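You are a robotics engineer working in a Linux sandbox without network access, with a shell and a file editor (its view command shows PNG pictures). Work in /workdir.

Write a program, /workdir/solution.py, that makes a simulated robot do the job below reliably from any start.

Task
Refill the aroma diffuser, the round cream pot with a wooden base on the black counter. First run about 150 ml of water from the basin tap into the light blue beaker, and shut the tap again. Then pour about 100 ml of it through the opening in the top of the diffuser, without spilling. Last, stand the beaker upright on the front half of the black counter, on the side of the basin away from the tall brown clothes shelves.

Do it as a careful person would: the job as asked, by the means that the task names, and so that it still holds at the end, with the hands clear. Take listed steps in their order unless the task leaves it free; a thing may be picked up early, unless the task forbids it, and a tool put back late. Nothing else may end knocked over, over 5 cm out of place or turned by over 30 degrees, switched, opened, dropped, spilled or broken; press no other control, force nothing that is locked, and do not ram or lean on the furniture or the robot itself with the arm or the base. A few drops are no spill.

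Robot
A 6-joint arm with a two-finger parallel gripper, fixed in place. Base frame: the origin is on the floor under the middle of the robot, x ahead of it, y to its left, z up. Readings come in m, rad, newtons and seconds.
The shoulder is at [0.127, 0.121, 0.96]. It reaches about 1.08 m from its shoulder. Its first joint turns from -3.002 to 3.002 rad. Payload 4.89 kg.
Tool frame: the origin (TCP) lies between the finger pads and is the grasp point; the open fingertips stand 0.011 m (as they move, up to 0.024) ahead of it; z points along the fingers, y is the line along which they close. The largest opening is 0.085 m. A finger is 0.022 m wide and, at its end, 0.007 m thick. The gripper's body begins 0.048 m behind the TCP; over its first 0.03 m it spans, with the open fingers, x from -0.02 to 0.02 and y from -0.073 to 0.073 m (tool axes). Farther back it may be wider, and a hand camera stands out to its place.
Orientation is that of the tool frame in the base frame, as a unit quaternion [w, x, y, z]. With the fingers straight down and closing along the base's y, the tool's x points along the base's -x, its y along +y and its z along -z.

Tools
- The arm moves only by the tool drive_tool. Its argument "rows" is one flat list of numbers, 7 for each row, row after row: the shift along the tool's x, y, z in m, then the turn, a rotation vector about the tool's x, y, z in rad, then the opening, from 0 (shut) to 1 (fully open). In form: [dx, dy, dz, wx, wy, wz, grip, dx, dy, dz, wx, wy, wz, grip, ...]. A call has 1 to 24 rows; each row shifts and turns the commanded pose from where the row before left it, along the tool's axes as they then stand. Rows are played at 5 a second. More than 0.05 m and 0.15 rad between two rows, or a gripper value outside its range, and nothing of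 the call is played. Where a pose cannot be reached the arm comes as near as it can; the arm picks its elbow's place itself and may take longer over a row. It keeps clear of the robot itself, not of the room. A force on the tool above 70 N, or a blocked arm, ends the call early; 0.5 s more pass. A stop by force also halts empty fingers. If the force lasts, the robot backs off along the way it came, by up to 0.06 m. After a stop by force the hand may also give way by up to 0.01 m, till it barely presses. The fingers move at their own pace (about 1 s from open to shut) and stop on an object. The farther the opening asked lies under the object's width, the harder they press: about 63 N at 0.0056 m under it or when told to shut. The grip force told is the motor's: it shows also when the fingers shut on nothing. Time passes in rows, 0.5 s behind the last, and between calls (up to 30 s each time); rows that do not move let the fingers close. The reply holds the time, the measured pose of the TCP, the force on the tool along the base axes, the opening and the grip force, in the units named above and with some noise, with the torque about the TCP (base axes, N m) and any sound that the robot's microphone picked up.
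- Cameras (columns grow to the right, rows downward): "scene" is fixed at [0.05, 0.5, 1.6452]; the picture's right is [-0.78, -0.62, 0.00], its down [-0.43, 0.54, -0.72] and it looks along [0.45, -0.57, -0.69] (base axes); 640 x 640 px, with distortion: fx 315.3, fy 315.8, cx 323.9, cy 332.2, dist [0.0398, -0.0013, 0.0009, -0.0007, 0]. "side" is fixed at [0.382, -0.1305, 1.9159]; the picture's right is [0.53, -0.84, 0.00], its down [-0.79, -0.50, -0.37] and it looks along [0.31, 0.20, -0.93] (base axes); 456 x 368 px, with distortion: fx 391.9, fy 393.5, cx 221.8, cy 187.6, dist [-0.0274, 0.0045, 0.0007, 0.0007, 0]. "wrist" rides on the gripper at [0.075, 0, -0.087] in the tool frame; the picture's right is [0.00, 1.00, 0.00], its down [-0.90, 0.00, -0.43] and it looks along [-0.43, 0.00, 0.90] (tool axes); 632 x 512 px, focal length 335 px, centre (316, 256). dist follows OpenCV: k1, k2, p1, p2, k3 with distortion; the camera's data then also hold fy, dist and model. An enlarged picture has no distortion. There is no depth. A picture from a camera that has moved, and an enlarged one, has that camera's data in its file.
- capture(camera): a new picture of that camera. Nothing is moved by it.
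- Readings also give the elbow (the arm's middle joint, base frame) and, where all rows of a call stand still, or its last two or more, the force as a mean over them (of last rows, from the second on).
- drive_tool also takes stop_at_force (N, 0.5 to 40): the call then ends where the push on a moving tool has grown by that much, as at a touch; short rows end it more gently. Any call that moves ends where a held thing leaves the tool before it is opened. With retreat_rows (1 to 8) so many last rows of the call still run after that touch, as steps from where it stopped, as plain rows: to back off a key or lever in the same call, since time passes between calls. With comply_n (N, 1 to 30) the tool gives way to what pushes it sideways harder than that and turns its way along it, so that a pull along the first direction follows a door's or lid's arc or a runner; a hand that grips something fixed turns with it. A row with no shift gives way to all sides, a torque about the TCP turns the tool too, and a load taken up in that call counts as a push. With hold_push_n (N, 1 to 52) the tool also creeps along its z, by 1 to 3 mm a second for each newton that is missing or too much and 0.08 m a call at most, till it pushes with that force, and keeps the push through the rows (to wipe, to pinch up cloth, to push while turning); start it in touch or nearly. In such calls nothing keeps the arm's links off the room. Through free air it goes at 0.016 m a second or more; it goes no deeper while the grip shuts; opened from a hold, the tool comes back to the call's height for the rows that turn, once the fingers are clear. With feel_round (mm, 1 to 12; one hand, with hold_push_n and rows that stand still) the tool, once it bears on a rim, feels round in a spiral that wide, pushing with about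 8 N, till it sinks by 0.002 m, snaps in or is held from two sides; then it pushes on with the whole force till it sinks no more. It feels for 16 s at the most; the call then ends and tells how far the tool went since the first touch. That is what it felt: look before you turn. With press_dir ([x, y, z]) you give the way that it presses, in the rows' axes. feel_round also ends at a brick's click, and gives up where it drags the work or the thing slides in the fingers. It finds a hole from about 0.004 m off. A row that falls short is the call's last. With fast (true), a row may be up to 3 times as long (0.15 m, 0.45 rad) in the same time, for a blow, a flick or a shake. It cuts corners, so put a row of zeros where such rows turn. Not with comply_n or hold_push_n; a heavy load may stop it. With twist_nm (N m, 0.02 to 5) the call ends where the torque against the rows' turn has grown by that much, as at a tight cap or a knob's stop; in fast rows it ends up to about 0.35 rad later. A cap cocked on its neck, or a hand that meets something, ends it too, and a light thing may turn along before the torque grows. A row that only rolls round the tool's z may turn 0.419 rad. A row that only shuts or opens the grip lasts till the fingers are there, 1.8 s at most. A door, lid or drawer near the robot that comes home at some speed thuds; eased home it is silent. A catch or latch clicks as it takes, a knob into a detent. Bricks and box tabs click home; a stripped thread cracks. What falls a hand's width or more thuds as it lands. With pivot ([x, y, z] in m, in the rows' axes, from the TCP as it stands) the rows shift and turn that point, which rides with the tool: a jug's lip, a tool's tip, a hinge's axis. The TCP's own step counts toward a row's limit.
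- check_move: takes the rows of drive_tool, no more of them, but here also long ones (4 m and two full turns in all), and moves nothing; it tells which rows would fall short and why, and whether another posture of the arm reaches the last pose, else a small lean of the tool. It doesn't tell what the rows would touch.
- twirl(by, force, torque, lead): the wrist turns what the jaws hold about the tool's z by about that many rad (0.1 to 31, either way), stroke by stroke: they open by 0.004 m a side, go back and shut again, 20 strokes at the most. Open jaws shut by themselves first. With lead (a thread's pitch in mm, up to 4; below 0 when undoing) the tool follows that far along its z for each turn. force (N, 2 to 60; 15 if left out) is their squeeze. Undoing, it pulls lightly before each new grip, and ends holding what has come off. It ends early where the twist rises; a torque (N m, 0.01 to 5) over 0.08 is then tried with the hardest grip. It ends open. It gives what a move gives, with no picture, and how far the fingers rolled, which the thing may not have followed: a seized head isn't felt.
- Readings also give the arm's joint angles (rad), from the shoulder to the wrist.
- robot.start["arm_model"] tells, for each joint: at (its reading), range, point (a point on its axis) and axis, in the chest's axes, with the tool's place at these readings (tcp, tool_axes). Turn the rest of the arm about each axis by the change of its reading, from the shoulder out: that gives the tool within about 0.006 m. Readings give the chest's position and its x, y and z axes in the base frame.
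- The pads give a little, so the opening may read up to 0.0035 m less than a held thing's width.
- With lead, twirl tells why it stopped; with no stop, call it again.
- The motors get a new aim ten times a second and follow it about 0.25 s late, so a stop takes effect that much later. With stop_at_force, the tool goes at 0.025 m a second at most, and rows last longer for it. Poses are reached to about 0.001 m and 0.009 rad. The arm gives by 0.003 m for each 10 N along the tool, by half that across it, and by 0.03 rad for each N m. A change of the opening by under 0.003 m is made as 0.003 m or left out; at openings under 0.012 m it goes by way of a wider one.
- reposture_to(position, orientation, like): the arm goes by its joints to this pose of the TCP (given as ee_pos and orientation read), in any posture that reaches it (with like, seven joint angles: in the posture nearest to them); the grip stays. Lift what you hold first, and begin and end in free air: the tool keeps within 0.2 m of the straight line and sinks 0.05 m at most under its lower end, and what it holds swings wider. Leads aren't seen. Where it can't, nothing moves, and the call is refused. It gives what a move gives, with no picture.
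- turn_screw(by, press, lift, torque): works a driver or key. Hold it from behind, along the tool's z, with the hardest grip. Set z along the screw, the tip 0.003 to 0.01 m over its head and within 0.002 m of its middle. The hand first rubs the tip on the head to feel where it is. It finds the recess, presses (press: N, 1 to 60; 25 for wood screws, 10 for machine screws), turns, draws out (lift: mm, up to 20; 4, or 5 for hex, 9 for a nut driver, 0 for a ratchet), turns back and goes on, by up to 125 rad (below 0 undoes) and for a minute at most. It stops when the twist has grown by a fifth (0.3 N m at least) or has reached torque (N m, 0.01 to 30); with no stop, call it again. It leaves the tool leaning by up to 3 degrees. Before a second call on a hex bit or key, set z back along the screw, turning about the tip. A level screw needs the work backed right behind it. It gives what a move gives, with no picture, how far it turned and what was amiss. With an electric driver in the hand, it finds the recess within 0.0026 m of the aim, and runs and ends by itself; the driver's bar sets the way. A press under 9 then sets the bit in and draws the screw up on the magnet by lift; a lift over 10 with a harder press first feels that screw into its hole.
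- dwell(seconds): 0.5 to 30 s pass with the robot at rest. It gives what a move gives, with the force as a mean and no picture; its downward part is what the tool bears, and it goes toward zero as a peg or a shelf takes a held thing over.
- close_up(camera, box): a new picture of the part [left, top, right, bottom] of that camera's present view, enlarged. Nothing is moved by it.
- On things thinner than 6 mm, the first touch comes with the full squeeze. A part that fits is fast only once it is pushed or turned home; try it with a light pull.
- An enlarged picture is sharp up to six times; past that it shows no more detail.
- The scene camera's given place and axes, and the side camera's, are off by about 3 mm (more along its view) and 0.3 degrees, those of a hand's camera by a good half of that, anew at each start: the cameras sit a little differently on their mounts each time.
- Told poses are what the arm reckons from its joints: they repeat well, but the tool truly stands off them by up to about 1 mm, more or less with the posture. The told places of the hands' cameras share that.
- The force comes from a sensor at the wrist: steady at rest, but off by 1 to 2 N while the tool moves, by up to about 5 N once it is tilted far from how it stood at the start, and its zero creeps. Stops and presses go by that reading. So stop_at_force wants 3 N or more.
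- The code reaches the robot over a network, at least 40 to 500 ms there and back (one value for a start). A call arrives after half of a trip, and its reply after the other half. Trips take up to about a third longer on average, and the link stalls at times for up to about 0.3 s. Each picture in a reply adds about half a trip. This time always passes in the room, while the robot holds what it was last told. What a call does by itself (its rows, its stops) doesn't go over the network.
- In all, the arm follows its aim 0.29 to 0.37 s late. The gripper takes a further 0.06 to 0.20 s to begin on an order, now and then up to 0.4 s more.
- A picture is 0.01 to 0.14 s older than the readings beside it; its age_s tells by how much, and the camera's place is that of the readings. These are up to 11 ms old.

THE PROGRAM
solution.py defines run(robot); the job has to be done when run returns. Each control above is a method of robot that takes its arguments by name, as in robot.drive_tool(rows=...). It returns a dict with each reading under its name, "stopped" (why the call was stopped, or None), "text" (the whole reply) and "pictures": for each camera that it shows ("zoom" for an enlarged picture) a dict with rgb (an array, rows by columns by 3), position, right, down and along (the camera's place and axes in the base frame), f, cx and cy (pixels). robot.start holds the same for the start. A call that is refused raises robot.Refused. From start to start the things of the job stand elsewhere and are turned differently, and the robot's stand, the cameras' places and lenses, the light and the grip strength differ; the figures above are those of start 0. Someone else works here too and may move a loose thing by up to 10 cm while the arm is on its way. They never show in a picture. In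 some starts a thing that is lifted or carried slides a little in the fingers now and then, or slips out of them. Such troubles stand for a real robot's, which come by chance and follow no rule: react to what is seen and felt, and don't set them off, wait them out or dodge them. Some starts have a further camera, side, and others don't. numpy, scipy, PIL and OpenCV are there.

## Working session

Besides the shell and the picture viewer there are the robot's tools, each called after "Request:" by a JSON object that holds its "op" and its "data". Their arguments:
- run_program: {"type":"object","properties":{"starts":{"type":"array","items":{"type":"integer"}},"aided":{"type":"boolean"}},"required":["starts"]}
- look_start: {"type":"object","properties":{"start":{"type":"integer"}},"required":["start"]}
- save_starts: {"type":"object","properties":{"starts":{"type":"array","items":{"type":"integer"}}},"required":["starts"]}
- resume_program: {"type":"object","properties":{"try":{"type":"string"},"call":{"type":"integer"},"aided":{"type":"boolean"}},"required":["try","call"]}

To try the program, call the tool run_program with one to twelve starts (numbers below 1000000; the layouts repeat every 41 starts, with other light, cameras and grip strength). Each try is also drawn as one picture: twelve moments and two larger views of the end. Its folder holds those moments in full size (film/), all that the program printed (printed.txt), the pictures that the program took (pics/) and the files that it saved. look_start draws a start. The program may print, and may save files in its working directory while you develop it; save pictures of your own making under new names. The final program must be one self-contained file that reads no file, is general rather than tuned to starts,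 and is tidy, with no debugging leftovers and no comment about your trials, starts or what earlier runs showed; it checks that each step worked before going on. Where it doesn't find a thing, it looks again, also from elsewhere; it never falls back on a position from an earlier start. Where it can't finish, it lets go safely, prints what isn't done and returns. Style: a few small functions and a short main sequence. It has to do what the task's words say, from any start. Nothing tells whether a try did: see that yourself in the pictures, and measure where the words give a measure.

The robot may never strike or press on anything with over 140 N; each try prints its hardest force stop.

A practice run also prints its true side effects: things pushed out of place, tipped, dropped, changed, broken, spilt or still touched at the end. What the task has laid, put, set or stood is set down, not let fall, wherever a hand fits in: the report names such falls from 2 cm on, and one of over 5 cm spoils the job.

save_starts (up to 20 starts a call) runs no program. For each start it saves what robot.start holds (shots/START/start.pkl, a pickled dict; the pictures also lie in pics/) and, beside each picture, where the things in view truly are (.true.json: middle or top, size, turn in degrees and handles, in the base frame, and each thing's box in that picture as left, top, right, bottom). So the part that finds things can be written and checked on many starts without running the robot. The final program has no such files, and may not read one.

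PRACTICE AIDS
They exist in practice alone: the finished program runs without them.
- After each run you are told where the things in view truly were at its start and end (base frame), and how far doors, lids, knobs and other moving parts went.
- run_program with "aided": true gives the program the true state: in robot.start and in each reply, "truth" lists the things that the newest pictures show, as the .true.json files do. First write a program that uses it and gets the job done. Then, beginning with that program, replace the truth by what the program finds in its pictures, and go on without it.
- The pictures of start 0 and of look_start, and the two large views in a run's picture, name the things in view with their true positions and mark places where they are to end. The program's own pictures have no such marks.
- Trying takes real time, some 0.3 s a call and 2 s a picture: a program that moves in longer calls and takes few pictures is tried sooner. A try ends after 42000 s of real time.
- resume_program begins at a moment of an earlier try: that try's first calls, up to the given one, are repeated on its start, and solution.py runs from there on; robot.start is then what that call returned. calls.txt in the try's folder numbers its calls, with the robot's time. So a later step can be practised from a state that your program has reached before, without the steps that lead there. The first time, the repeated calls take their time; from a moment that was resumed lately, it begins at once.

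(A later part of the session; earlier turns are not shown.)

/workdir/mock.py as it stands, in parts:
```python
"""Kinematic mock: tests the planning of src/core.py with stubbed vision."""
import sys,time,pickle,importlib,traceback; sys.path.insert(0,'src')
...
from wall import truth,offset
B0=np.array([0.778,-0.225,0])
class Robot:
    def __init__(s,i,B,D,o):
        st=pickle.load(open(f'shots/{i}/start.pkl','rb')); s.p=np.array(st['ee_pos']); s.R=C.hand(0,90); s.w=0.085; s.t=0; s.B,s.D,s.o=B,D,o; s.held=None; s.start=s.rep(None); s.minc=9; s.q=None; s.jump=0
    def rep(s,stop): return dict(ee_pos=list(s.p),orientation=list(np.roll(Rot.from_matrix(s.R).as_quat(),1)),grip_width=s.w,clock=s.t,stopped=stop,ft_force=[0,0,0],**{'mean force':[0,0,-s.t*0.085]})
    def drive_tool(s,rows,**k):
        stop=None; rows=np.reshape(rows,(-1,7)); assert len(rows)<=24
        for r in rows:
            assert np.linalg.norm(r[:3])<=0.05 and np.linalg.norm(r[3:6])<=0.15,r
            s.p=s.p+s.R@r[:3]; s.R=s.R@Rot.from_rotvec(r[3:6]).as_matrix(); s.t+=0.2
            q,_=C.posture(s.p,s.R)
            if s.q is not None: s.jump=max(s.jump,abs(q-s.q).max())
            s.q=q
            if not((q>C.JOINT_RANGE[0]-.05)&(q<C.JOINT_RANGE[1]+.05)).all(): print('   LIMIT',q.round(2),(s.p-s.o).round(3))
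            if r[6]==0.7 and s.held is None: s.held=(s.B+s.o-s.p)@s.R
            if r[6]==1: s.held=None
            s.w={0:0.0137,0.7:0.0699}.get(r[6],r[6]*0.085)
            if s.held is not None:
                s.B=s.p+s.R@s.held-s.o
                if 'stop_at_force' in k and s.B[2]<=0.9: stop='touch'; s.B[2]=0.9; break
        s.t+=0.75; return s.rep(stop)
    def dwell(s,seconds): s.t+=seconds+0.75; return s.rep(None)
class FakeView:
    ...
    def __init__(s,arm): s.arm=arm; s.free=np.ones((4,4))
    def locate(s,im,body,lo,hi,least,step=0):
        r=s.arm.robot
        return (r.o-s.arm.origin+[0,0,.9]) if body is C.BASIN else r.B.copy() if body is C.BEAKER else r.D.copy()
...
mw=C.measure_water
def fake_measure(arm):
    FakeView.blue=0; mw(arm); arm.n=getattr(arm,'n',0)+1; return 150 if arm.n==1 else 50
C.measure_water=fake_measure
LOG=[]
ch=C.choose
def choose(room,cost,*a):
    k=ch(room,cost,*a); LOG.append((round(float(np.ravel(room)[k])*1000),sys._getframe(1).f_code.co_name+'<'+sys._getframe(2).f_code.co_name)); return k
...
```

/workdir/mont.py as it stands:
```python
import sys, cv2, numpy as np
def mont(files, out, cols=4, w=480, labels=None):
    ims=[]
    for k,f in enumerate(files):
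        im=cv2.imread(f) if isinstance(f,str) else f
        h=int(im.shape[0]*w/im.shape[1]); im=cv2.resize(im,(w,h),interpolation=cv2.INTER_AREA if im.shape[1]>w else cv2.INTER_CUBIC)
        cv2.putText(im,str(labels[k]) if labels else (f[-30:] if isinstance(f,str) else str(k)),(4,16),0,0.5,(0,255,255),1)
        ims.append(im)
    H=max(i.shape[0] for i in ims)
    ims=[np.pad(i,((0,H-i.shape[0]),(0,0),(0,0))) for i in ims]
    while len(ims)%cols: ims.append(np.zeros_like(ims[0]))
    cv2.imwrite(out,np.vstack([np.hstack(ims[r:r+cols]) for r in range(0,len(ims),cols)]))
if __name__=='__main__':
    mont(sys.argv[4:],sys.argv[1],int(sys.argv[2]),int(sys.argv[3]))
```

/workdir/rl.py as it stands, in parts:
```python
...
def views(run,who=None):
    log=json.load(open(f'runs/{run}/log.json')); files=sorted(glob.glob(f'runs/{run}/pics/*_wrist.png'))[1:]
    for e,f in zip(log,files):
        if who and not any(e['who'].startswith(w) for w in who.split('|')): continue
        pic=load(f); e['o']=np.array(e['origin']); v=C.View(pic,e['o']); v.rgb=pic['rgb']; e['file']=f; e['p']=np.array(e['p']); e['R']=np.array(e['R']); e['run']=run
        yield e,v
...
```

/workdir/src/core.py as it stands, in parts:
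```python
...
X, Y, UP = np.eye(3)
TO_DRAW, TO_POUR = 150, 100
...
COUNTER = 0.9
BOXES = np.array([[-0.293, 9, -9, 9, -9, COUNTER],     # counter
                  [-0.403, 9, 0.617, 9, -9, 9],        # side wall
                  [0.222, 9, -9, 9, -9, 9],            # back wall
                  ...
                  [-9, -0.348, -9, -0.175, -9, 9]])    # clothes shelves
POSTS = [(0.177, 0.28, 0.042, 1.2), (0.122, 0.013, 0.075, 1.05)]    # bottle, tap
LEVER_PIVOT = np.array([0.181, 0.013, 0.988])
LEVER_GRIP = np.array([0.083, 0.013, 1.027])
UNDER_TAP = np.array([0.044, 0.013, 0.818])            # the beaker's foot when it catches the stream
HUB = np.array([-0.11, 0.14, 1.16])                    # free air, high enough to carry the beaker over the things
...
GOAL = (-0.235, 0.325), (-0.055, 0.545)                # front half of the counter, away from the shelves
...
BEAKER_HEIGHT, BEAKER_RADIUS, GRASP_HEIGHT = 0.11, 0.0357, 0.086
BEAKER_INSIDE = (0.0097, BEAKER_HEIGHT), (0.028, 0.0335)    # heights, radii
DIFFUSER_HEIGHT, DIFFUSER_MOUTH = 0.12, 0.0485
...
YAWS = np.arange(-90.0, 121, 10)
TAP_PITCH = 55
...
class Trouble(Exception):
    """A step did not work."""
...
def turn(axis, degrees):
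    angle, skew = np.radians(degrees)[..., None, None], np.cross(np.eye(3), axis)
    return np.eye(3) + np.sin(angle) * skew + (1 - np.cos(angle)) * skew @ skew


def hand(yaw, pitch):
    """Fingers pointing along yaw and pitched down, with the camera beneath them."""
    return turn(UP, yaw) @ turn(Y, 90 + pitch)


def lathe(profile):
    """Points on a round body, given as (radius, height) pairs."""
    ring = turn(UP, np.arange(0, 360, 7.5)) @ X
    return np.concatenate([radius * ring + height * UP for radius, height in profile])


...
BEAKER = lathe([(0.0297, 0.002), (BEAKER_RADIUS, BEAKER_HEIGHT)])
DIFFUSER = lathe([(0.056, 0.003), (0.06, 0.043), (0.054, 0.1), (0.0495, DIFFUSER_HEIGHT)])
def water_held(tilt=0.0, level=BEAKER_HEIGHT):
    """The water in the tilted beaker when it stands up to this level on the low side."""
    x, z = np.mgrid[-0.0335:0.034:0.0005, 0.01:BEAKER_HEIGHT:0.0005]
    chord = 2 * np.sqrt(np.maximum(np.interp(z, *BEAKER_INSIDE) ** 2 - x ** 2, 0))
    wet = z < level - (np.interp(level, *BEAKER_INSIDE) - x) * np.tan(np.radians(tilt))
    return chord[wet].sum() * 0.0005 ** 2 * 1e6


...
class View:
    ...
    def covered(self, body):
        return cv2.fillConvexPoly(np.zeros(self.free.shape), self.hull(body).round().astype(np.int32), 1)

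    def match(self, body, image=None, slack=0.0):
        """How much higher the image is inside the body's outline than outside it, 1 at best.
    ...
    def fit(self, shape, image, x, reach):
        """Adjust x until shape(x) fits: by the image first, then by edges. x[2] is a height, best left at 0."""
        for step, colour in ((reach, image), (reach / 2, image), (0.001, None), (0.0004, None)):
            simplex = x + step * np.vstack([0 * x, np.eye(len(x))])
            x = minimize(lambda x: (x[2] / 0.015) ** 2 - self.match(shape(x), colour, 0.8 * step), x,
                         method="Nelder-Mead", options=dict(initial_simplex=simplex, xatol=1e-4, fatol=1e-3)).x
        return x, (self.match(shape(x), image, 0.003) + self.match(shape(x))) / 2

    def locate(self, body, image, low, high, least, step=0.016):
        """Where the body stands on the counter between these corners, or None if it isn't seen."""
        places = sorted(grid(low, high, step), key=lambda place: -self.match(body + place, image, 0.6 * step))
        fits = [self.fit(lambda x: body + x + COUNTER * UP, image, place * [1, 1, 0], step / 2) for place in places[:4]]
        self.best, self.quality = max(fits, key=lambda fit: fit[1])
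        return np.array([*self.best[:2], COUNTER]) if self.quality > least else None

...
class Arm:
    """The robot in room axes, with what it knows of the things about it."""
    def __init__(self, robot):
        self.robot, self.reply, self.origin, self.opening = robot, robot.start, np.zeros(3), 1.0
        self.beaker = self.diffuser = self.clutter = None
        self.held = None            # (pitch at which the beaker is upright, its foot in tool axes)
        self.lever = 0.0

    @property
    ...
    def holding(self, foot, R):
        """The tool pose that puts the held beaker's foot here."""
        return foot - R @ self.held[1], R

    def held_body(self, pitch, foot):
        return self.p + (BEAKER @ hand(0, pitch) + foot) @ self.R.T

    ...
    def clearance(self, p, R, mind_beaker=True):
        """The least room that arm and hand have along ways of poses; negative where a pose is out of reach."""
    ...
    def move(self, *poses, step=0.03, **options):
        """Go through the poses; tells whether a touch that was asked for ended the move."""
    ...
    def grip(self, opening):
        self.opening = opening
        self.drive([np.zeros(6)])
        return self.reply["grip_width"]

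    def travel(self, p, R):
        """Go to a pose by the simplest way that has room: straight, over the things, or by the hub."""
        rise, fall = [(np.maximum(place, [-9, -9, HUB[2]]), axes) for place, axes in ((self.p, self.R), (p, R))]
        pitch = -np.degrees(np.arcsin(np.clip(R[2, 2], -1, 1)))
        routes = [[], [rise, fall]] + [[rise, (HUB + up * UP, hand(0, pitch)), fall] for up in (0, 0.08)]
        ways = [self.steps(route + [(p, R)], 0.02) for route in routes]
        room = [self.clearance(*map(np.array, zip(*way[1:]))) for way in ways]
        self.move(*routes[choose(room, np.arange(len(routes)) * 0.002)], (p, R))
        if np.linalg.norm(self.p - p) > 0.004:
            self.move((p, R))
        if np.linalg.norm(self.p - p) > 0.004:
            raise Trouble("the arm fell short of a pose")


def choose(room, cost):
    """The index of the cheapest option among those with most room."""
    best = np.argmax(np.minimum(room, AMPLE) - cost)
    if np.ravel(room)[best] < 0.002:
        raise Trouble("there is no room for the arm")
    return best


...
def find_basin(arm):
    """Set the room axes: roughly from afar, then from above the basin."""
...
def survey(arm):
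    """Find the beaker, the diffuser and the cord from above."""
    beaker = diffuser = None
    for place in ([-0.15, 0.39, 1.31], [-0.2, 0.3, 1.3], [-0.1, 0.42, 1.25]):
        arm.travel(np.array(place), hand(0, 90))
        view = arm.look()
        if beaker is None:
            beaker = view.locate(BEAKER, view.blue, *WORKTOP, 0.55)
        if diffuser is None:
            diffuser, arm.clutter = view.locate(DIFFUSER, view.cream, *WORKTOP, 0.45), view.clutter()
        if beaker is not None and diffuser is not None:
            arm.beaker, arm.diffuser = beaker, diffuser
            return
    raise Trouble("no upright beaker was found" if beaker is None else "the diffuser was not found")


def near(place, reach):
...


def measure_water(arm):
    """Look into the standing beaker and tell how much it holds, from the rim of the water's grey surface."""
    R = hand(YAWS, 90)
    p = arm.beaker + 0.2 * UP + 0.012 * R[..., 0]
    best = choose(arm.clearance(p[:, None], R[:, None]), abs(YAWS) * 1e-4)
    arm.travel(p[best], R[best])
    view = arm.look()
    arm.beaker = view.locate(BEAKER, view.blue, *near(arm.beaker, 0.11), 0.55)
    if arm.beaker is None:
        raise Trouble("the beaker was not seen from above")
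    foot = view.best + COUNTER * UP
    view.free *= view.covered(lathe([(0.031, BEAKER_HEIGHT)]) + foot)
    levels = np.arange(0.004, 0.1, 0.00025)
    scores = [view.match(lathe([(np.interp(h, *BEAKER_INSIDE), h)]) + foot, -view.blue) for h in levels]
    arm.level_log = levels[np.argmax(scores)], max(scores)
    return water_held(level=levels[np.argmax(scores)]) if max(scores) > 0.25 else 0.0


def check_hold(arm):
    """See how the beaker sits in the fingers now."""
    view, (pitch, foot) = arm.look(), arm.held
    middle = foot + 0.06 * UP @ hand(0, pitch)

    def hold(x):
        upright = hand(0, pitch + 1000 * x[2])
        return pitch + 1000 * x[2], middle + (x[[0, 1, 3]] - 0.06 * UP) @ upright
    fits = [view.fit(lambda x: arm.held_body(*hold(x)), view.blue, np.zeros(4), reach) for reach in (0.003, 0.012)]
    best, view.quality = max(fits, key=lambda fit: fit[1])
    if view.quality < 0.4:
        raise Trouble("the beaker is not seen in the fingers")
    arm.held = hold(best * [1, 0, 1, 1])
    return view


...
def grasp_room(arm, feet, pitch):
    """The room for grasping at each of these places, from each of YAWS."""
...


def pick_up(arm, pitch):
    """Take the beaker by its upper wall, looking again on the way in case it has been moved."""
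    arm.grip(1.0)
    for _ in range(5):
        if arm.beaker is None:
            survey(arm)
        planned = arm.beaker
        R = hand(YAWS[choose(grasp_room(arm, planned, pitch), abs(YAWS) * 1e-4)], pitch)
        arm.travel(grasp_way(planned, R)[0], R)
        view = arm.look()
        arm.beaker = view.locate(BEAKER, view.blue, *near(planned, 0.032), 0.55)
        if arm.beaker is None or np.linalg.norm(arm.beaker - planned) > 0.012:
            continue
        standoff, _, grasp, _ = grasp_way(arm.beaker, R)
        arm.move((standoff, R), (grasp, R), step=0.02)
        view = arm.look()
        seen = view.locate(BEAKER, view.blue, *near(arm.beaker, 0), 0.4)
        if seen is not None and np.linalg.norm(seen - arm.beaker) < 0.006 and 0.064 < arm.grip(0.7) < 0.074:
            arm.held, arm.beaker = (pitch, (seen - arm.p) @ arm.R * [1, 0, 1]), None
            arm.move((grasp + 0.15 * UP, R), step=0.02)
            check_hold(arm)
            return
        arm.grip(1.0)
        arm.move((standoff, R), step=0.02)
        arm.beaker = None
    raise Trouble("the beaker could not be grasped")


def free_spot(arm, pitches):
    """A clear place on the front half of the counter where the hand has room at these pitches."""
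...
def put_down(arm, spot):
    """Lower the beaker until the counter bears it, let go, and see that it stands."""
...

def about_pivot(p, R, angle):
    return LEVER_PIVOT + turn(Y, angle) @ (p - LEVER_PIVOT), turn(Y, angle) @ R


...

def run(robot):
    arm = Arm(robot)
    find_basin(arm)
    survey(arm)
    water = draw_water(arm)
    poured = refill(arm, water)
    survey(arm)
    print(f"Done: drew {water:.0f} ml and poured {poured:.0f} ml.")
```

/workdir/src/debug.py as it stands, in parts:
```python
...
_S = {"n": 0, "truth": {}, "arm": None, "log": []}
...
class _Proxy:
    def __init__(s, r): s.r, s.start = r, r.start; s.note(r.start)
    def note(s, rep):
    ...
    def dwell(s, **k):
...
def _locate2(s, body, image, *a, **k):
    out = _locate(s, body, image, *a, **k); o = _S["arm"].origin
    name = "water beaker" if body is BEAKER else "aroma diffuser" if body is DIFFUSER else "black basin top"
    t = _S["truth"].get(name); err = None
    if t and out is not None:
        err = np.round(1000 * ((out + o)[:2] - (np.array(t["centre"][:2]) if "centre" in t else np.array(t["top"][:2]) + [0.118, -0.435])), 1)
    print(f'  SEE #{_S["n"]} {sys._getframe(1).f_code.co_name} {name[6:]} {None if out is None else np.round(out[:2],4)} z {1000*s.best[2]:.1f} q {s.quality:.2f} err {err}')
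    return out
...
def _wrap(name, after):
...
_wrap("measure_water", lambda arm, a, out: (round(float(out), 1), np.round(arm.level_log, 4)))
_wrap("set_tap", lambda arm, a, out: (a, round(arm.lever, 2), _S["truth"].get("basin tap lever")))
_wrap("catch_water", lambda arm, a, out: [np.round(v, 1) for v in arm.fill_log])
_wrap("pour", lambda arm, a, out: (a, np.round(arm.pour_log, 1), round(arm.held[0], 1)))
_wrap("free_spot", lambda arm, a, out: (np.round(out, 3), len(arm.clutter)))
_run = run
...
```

View /workdir/view/a.png

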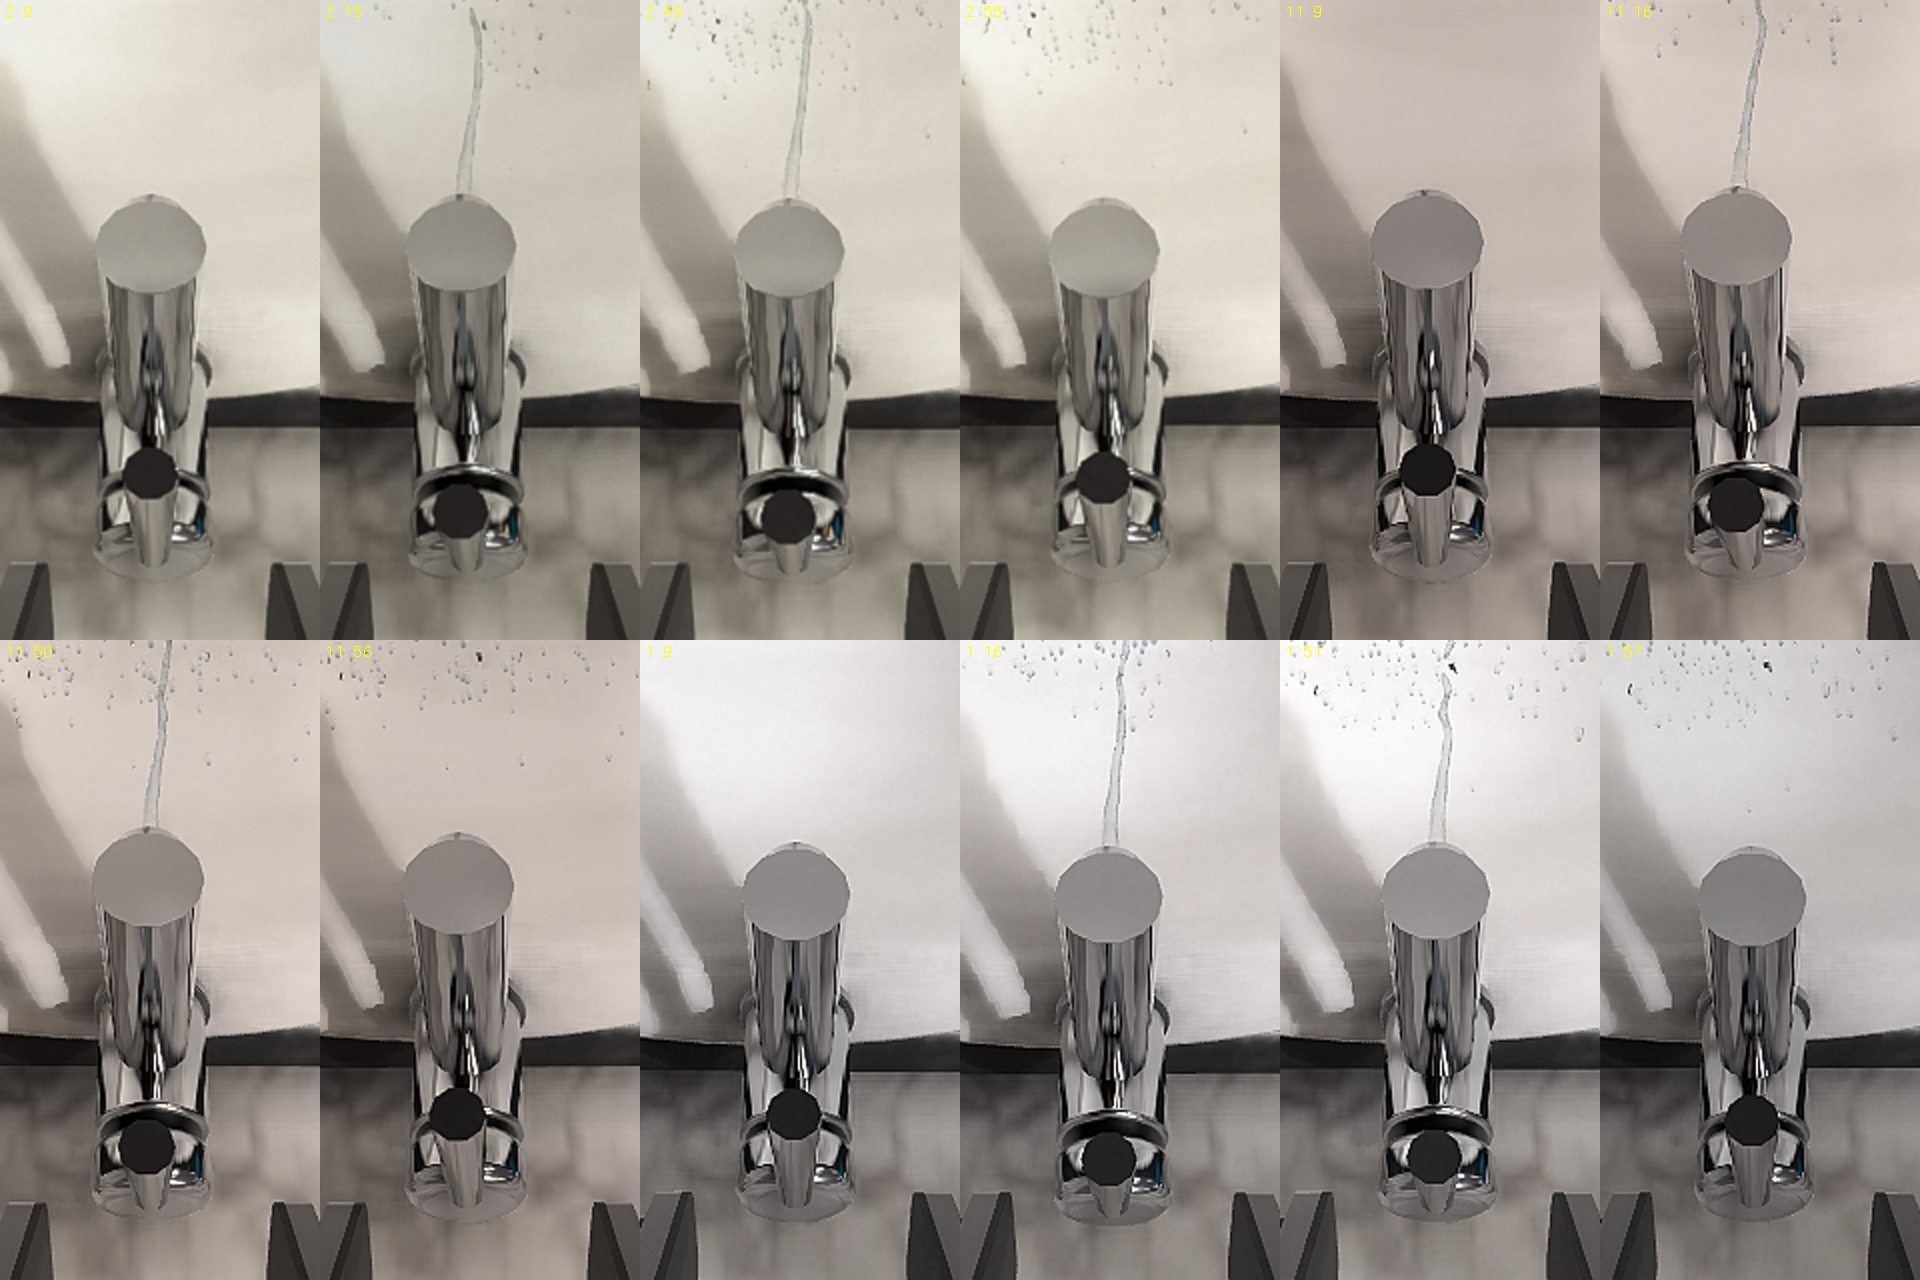

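```bash
cd /workdir && python3 - <<'E'
s=open('src/core.py').read()
s=s.replace('0.617, 9','0.615, 9').replace('0.013, 0.075','0.011, 0.075').replace('[0.181, 0.013, 0.988]','[0.181, 0.011, 0.988]').replace('[0.044, 0.013, 0.818]','[0.044, 0.011, 0.818]')
s=s.replace('LEVER_GRIP = np.array([0.083, 0.013, 1.027])','LEVER_TIP, LEVER_GRIP = np.array([0.071, 0.011, 1.025]), np.array([0.083, 0.011, 1.027])')
s=s.replace('''        self.beaker = self.diffuser = self.clutter = None
        self.held = None            # (pitch at which the beaker is upright, its foot in tool axes)
        self.lever = 0.0
''','''        self.beaker = self.diffuser = self.clutter = self.water = self.lever_shut = None
        self.held = None            # (pitch at which the beaker is upright, its foot in tool axes)
        self.tap_open = False
''')
s=s.replace('''        room = [self.clearance(*map(np.array, zip(*way[1:]))) for way in ways]
        self.move(*routes[choose(room, np.arange(len(routes)) * 0.002)], (p, R))
''','''        room = np.array([self.clearance(*map(np.array, zip(*way))) for way in ways])
        cramped = max(0.004 - self.clearance(self.p[None], self.R[None]), 0)
        self.move(*routes[choose(room + cramped, np.arange(len(routes)) * 0.002)], (p, R))
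''')
a=s.index('def measure_water(arm):'); b=s.index('def check_hold(arm):')
s=s[:a]+'''def measure_water(arm):
    """Look into the standing beaker and tell how much it holds, from the edge of the water's grey surface."""
    for _ in range(3):
        survey(arm)
        R = hand(YAWS, 90)
        p = arm.beaker + 0.2 * UP + 0.012 * R[..., 0]
        best = choose(arm.clearance(p[:, None], R[:, None]), abs(YAWS) * 1e-4)
        arm.travel(p[best], R[best])
        view = arm.look()
        seen = view.locate(BEAKER, view.blue, *near(arm.beaker, 0.016), 0.6)
        if seen is not None and np.linalg.norm(seen - arm.beaker) < 0.015:
            break
    else:
        raise Trouble("the beaker was not seen from above")
    foot = view.best + COUNTER * UP
    view.free *= view.covered(lathe([(0.031, BEAKER_HEIGHT)]) + foot)
    levels = np.arange(0.01, 0.1, 0.00025)
    scores = [view.match(lathe([(np.interp(h, *BEAKER_INSIDE), h)]) + foot, -view.blue) for h in levels]
    arm.level_log = levels[np.argmax(scores)], max(scores)
    arm.beaker, arm.water = seen, water_held(level=levels[np.argmax(scores)]) if max(scores) > 0.45 else 0.0
    return arm.water


'''+s[b:]
a=s.index('def about_pivot(p, R, angle):')
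s=s[:a]+'''def swung(p, angle):
    """Where a point of the lever gets to when the lever is lifted by this angle."""
    return LEVER_PIVOT + turn(Y, angle) @ (p - LEVER_PIVOT)


def elevation(p):
    return np.degrees(np.arctan2(p[2] - LEVER_PIVOT[2], LEVER_PIVOT[0] - p[0]))


def see_lever(arm):
    """How far the lever is lifted from where it was first seen, by the dark end of its rod."""
    view, end = arm.look(), lathe([(0.0065, 0)]) @ turn(Y, 90)

    def shape(x):
        return swung(LEVER_TIP + end, 500 * x[1]) + x[0] * Y + x[2] * X
    guesses = [np.array([y, angle / 500, 0]) for y in np.arange(-0.008, 0.009, 0.002) for angle in range(-2, 16)]
    guess = max(guesses, key=lambda x: view.match(shape(x), -view.bright, 0.0015))
    x, quality = view.fit(shape, -view.bright, guess, 0.001)
    arm.lever_log = x, quality
    if quality < 0.4:
        raise Trouble("the tap's lever is not seen")
    if arm.lever_shut is None:
        arm.lever_shut = 500 * x[1]
    return 500 * x[1] - arm.lever_shut


def swing_lever(arm, now, goal):
    """Pinch the lever and swing it, making up for what the arm gives; a goal of 0 presses it home."""
    standoff = arm.p, arm.R
    arm.move((swung(LEVER_GRIP, now), hand(0, TAP_PITCH + now)), step=0.02)
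    if 0.008 < arm.grip(0.0) < 0.02:
        start, change = arm.p, (goal or -1) - now
        for _ in range(5):
            arm.move((swung(start, change), hand(0, TAP_PITCH + now + change)), step=0.003, stop_at_force=40)
            if (goal - now - elevation(arm.p) + elevation(start)) * np.sign(change) < 0.2:
                break
    arm.grip(0.5)
    arm.move(standoff, step=0.02)


def set_tap(arm, angle):
    """Bring the lever to this angle, and see that it is there."""
    R = hand(0, TAP_PITCH)
    arm.opening, arm.tap_open = 0.5, True
    arm.travel(LEVER_GRIP - 0.1 * R[:, 2], R)
    arm.move((LEVER_GRIP - 0.07 * R[:, 2], R))
    for _ in range(4):
        now = see_lever(arm)
        if abs(now - angle) < 1 if angle else now < 0.6:
            arm.tap_open = angle > 0
            arm.move((LEVER_GRIP - 0.1 * R[:, 2], R))
            return
        swing_lever(arm, now, angle)
    raise Trouble("the tap's lever does not go where it should")


def catch_water(arm, amount):
    """Hold the beaker in the stream; its gain in weight tells the flow, and so how long to stay."""
    def pose(back, up):
        return arm.holding(UNDER_TAP - back * X + up * UP, hand(0, arm.held[0]))
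    way_out = pose(0.07, 0), pose(0.11, 0.15)
    arm.travel(*way_out[1])
    try:
        arm.move(way_out[0])
        check_hold(arm)
        arm.move(pose(0.07, 0), pose(0, 0), step=0.02)
        entered, times, weights, left, flow = arm.reply["clock"], [], [], np.inf, 0.0
        while left > 2.4 and (len(times) < 5 or flow > 2):
            reply = arm.robot.dwell(seconds=1)
            times.append(reply["clock"] - entered)
            weights.append(-reply["mean force"][2] / 0.00981)
            if len(times) > 1:
                flow = max(np.polyfit(times, weights, 1)[0], 0.1)
                left = amount / flow - times[-1] - 1.5
        if 0.6 < left <= 2.4:
            arm.robot.dwell(seconds=max(left - 0.7, 0.5))
        arm.fill_log = flow, times, weights, left
    finally:
        arm.move(*way_out, step=0.02)


# ---------------------------------------------------------------- pouring

def pour_poses(arm, hold, heading, swing, tilts):
    """Tool poses that tip the beaker toward heading, with its lip kept low over the diffuser's opening."""
    past, t = 0.008, np.radians(tilts)
    above = 0.008 + np.minimum((DIFFUSER_MOUTH + past) * np.tan(np.radians(87) - t), BEAKER_HEIGHT * np.cos(t))
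    lip = arm.diffuser + past * turn(UP, heading) @ X + (DIFFUSER_HEIGHT + above)[:, None] * UP
    tipped = turn(UP, heading) @ turn(Y, tilts)
    R = tipped @ hand(swing, hold[0])
    return lip - tipped @ [BEAKER_RADIUS, 0, BEAKER_HEIGHT] - R @ hold[1], R


def pour_room(arm, hold):
    """All ways of pouring as (heading, swing of the hand from it), with the room that each has."""
    ways = np.array(list(itertools.product(range(-120, 121, 15), range(-45, 46, 15))), float)
    p, R = pour_poses(arm, hold, ways[:, :1], ways[:, 1:], np.arange(0.0, 81, 10))
    return ways, arm.clearance(p, R, mind_beaker=False)


def pouring_pitch(arm):
    """The pitch of grasp that has room both for taking the beaker and for pouring."""
    pitches = np.array([35, 45, 55])
    room = [min(grasp_room(arm, arm.beaker, pitch).max(),
                pour_room(arm, (pitch, -GRASP_HEIGHT * UP @ hand(0, pitch)))[1].max()) for pitch in pitches]
    return pitches[choose(room, pitches * 1e-4)]


def sight_diffuser(arm, reach):
    """Look past the held beaker for the diffuser, within this reach of where it stood."""
    view = check_hold(arm)
    view.free *= 1 - cv2.dilate(view.covered(arm.held_body(*arm.held)), np.ones((15, 15)))
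    return view.locate(DIFFUSER, view.cream, *near(arm.diffuser, reach), 0.38)


def refind_diffuser(arm):
    """Stand back with the held beaker and look for the diffuser beside it, from one side after another."""
    for bearing, aside in itertools.product((45, 0, 75), (-28, 28)):
        R = hand(bearing - aside, arm.held[0])
        p = arm.diffuser + 0.27 * UP - 0.33 * turn(UP, bearing) @ X + 0.113 * turn(UP, bearing - aside) @ X
        if arm.clearance(p[None], R[None]) > 0.015:
            arm.travel(p, R)
            seen = sight_diffuser(arm, 0.112)
            if seen is not None:
                return seen
    raise Trouble("the diffuser was not found again")


def aim(arm):
    """Bring the beaker over the diffuser, wherever that is now; tells the way of pouring."""
    for _ in range(4):
        ways, room = pour_room(arm, arm.held)
        way = ways[choose(room, abs(ways.sum(1)) * 3e-5 + abs(ways[:, 1]) * 1e-4)]
        p, R = pour_poses(arm, arm.held, *way, np.zeros(1))
        arm.travel(p[0] + 0.015 * UP, R[0])
        seen = sight_diffuser(arm, 0)
        if seen is not None and np.linalg.norm(seen - arm.diffuser) < 0.008:
            arm.diffuser = seen
            return way
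        arm.diffuser = refind_diffuser(arm)
    raise Trouble("the diffuser is not under the beaker")


def tip(arm, way, to_keep):
    """Tip the beaker and right it in one brisk sweep, since a slow pour dribbles. Some water lags behind."""
    tilts = np.arange(45, 80.1, 0.5)
    end = np.interp(-(to_keep - 20), [-water_held(tilt) for tilt in tilts], tilts)
    arm.pour_log = *way, end
    pour = np.r_[np.linspace(42, end, round((end - 42) / 3) + 1)[1:], [end] * 4, np.linspace(end, 42, 6)[1:]]
    for sweep in (np.linspace(0, 42, 11), pour, np.linspace(35, 0, 6)):
        arm.move(*zip(*pour_poses(arm, arm.held, *way, sweep)), step=0.045)
    arm.move((arm.p + 0.015 * UP, arm.R))
    check_hold(arm)


# ---------------------------------------------------------------- the job

def draw_water(arm):
    """Run the tap, catch the water, stand the beaker and shut the tap; tells how much the beaker holds."""
    missing = TO_DRAW - measure_water(arm)
    if missing > 20:
        spot = free_spot(arm, (TAP_PITCH, 35))
        set_tap(arm, 5)
        pick_up(arm, TAP_PITCH)
        catch_water(arm, missing)
        put_down(arm, spot)
        set_tap(arm, 0)
        if measure_water(arm) < TO_DRAW - 20:
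            raise Trouble("there is too little water in the beaker")
    return arm.water


def pour_water(arm, to_keep):
    """Pour into the diffuser all but this much, and stand the beaker on the counter."""
    if (measure_water(arm) if arm.water is None else arm.water) > to_keep + 20:
        pick_up(arm, pouring_pitch(arm))
        tip(arm, aim(arm), to_keep)
        put_down(arm, free_spot(arm, [arm.held[0]]))
        if measure_water(arm) > to_keep + 20:
            raise Trouble("too little water was poured")


def leave_beaker(arm):
    """See from above that the beaker stands on the front half of the counter, and move it there if not."""
    for _ in range(3):
        survey(arm)
        if (abs(arm.beaker[:2] - np.mean(GOAL, 0)) < np.ptp(GOAL, axis=0) / 2 + 0.008).all():
            return
        spot = free_spot(arm, [TAP_PITCH])
        pick_up(arm, TAP_PITCH)
        put_down(arm, spot)
    raise Trouble("the beaker does not stay on the front half of the counter")


def make_safe(arm):
    """After a failed step: stand the beaker if it is still held, lift the open hand clear, and shut the tap."""
    arm.water = None
    if arm.held:
        put_down(arm, free_spot(arm, [arm.held[0]]))
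    arm.grip(1.0)
    arm.move((arm.p - 0.04 * arm.R[:, 2], arm.R))
    if arm.tap_open:
        set_tap(arm, 0)


def persist(step, arm, *args):
    """Do a step, and after a mishap make things safe and do it again."""
    for _ in range(4):
        try:
            return step(arm, *args)
        except Trouble as trouble:
            print(f"{step.__name__}: {trouble}")
            make_safe(arm)
    raise Trouble("it failed four times")


def run(robot):
    arm = Arm(robot)
    to_do = ["draw the water and shut the tap", "pour into the diffuser", "stand the beaker on the counter"]
    try:
        find_basin(arm)
        drawn = persist(draw_water, arm)
        to_do.pop(0)
        persist(pour_water, arm, drawn - TO_POUR)
        poured = drawn - arm.water
        to_do.pop(0)
        persist(leave_beaker, arm)
        print(f"Done: drew {drawn:.0f} ml, poured {poured:.0f} ml and stood the beaker on the counter.")
    except (Trouble, robot.Refused) as trouble:
        print(f"Stopped, as {trouble}. Not done: {'; '.join(to_do)}.")
'''
s=s.replace('''    beaker = diffuser = None
    for place in ([-0.15''','''    arm.opening, beaker, diffuser = 1.0, None, None
    for place in ([-0.15''')
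s=s.replace('''    arm.grip(1.0)
    for _ in range(5):''','''    arm.opening = 1.0
    for _ in range(5):''')
open('src/core.py','w').write(s)
d=open('src/debug.py').read()
d=d.replace('''_wrap("set_tap", lambda arm, a, out: (a, round(arm.lever, 2), _S["truth"].get("basin tap lever")))''','''_wrap("see_lever", lambda arm, a, out: (round(float(out), 2), np.round(arm.lever_log[0] * 1000, 1), round(float(arm.lever_log[1]), 2), _S["truth"].get("basin tap lever", {}).get("now")))''')
d=d.replace('''_wrap("pour", lambda arm, a, out: (a, np.round(arm.pour_log, 1), round(arm.held[0], 1)))''','''_wrap("tip", lambda arm, a, out: (round(float(a[1])), np.round(arm.pour_log, 1), round(float(arm.held[0]), 1)))''')
d=d.replace("[0.118, -0.435]","[0.118, -0.4333]").replace("def __init__(s, r): s.r, s.start = r, r.start; s.note(r.start)","def __init__(s, r): s.r, s.start, s.Refused = r, r.start, r.Refused; s.note(r.start)")
d=d.replace('''def run(robot):
    _run(_Proxy(robot))''','''def run(robot):
    import builtins
    global print
    lines, short = [], []
    def print(*a):
        line = " ".join(map(str, a)); lines.append(line); open("full.txt", "w").write("\\n".join(lines) + "\\n")
        if not line.startswith(("#", "  SEE", "  CHECK", "  FREE", "  CATCH")): builtins.print(line)
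    _run(_Proxy(robot))''')
open('src/debug.py','w').write(d)
m=open('mock.py').read()
m=m.replace("def locate(s,im,body,","cream=0; best=np.zeros(3)\n    def locate(s,body,im,").replace("class Robot:","class Robot:\n    Refused=KeyError")
m=m.replace("mw(arm); arm.n=getattr(arm,'n',0)+1; return 150 if arm.n==1 else 50","mw(arm); arm.n=getattr(arm,'n',0)+1; arm.water=[0,150,50,50,50,50][arm.n-1]; return arm.water")
m=m.replace("C.measure_water=fake_measure","C.measure_water=fake_measure\ndef fake_lever(arm):\n    arm.k=getattr(arm,'k',-1)+1; return [0,5,5,0][arm.k%4]\nC.see_lever=fake_lever").replace("-0.225,0","-0.2233,0").replace("if 'stop_at_force' in k and s.B[2]<=0.9","if k.get('stop_at_force')==4 and s.B[2]<=0.9")
open('mock.py','w').write(m)
E
python3 mock.py 2>&1 | grep -v ^Done | cut -c1-170 | awk 'NR<4 || !/^[0-9]+ B/' ; python3 - <<'E'
from rl import *
class A(C.Arm):
    def __init__(s): s.lever_shut=None
    def look(s): return s.v
for run in ('012_start2','012_start11','012_start1'):
    a=A()
    for e,v in views(run,'set_tap'):
        a.v=v; print(run,round(C.see_lever(a),2),np.round(a.lever_log[0]*1000,1),round(a.lever_log[1],2),e['truth']['basin tap lever']['now'])
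E
```

```text
0 B [-0.15  0.56] D [0.01 0.33] end [-0.16  0.42] pour [-75.  15.  77.] [(12, 'measure_water<fake_measure'), (12, 'travel<aim')] t 129 jump 0.29 cpu 0.8
draw_water: there is no room for the arm
draw_water: there is no room for the arm
draw_water: there is no room for the arm
draw_water: there is no room for the arm
Stopped, as it failed four times. Not done: draw the water and shut the tap; pour into the diffuser; stand the beaker on the counter.
draw_water: there is no room for the arm
draw_water: there is no room for the arm
draw_water: there is no room for the arm
draw_water: there is no room for the arm
Stopped, as it failed four times. Not done: draw the water and shut the tap; pour into the diffuser; stand the beaker on the counter.
draw_water: there is no room for the arm
draw_water: there is no room for the arm
draw_water: there is no room for the arm
draw_water: there is no room for the arm
Stopped, as it failed four times. Not done: draw the water and shut the tap; pour into the diffuser; stand the beaker on the counter.Traceback (most recent call last):
  File "<stdin>", line 8, in <module>
  File "/workdir/src/core.py", line 463, in see_lever
    guess = max(guesses, key=lambda x: view.match(shape(x), -view.bright, 0.0015))
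  File "/workdir/src/core.py", line 463, in <lambda>
    guess = max(guesses, key=lambda x: view.match(shape(x), -view.bright, 0.0015))
                                                  ~~~~~^^^
  File "/workdir/src/core.py", line 461, in shape
    return swung(LEVER_TIP + end, 500 * x[1]) + x[0] * Y + x[2] * X
           ~~~~~^^^^^^^^^^^^^^^^^^^^^^^^^^^^^
  File "/workdir/src/core.py", line 449, in swung
    return LEVER_PIVOT + turn(Y, angle) @ (p - LEVER_PIVOT)
                         ~~~~~~~~~~~~~~~^~~~~~~~~~~~~~~~~~~
ValueError: matmul: Input operand 1 has a mismatch in its core dimension 0, with gufunc signature (n?,k),(k,m?)->(n?,m?) (size 48 is different from 3)
```

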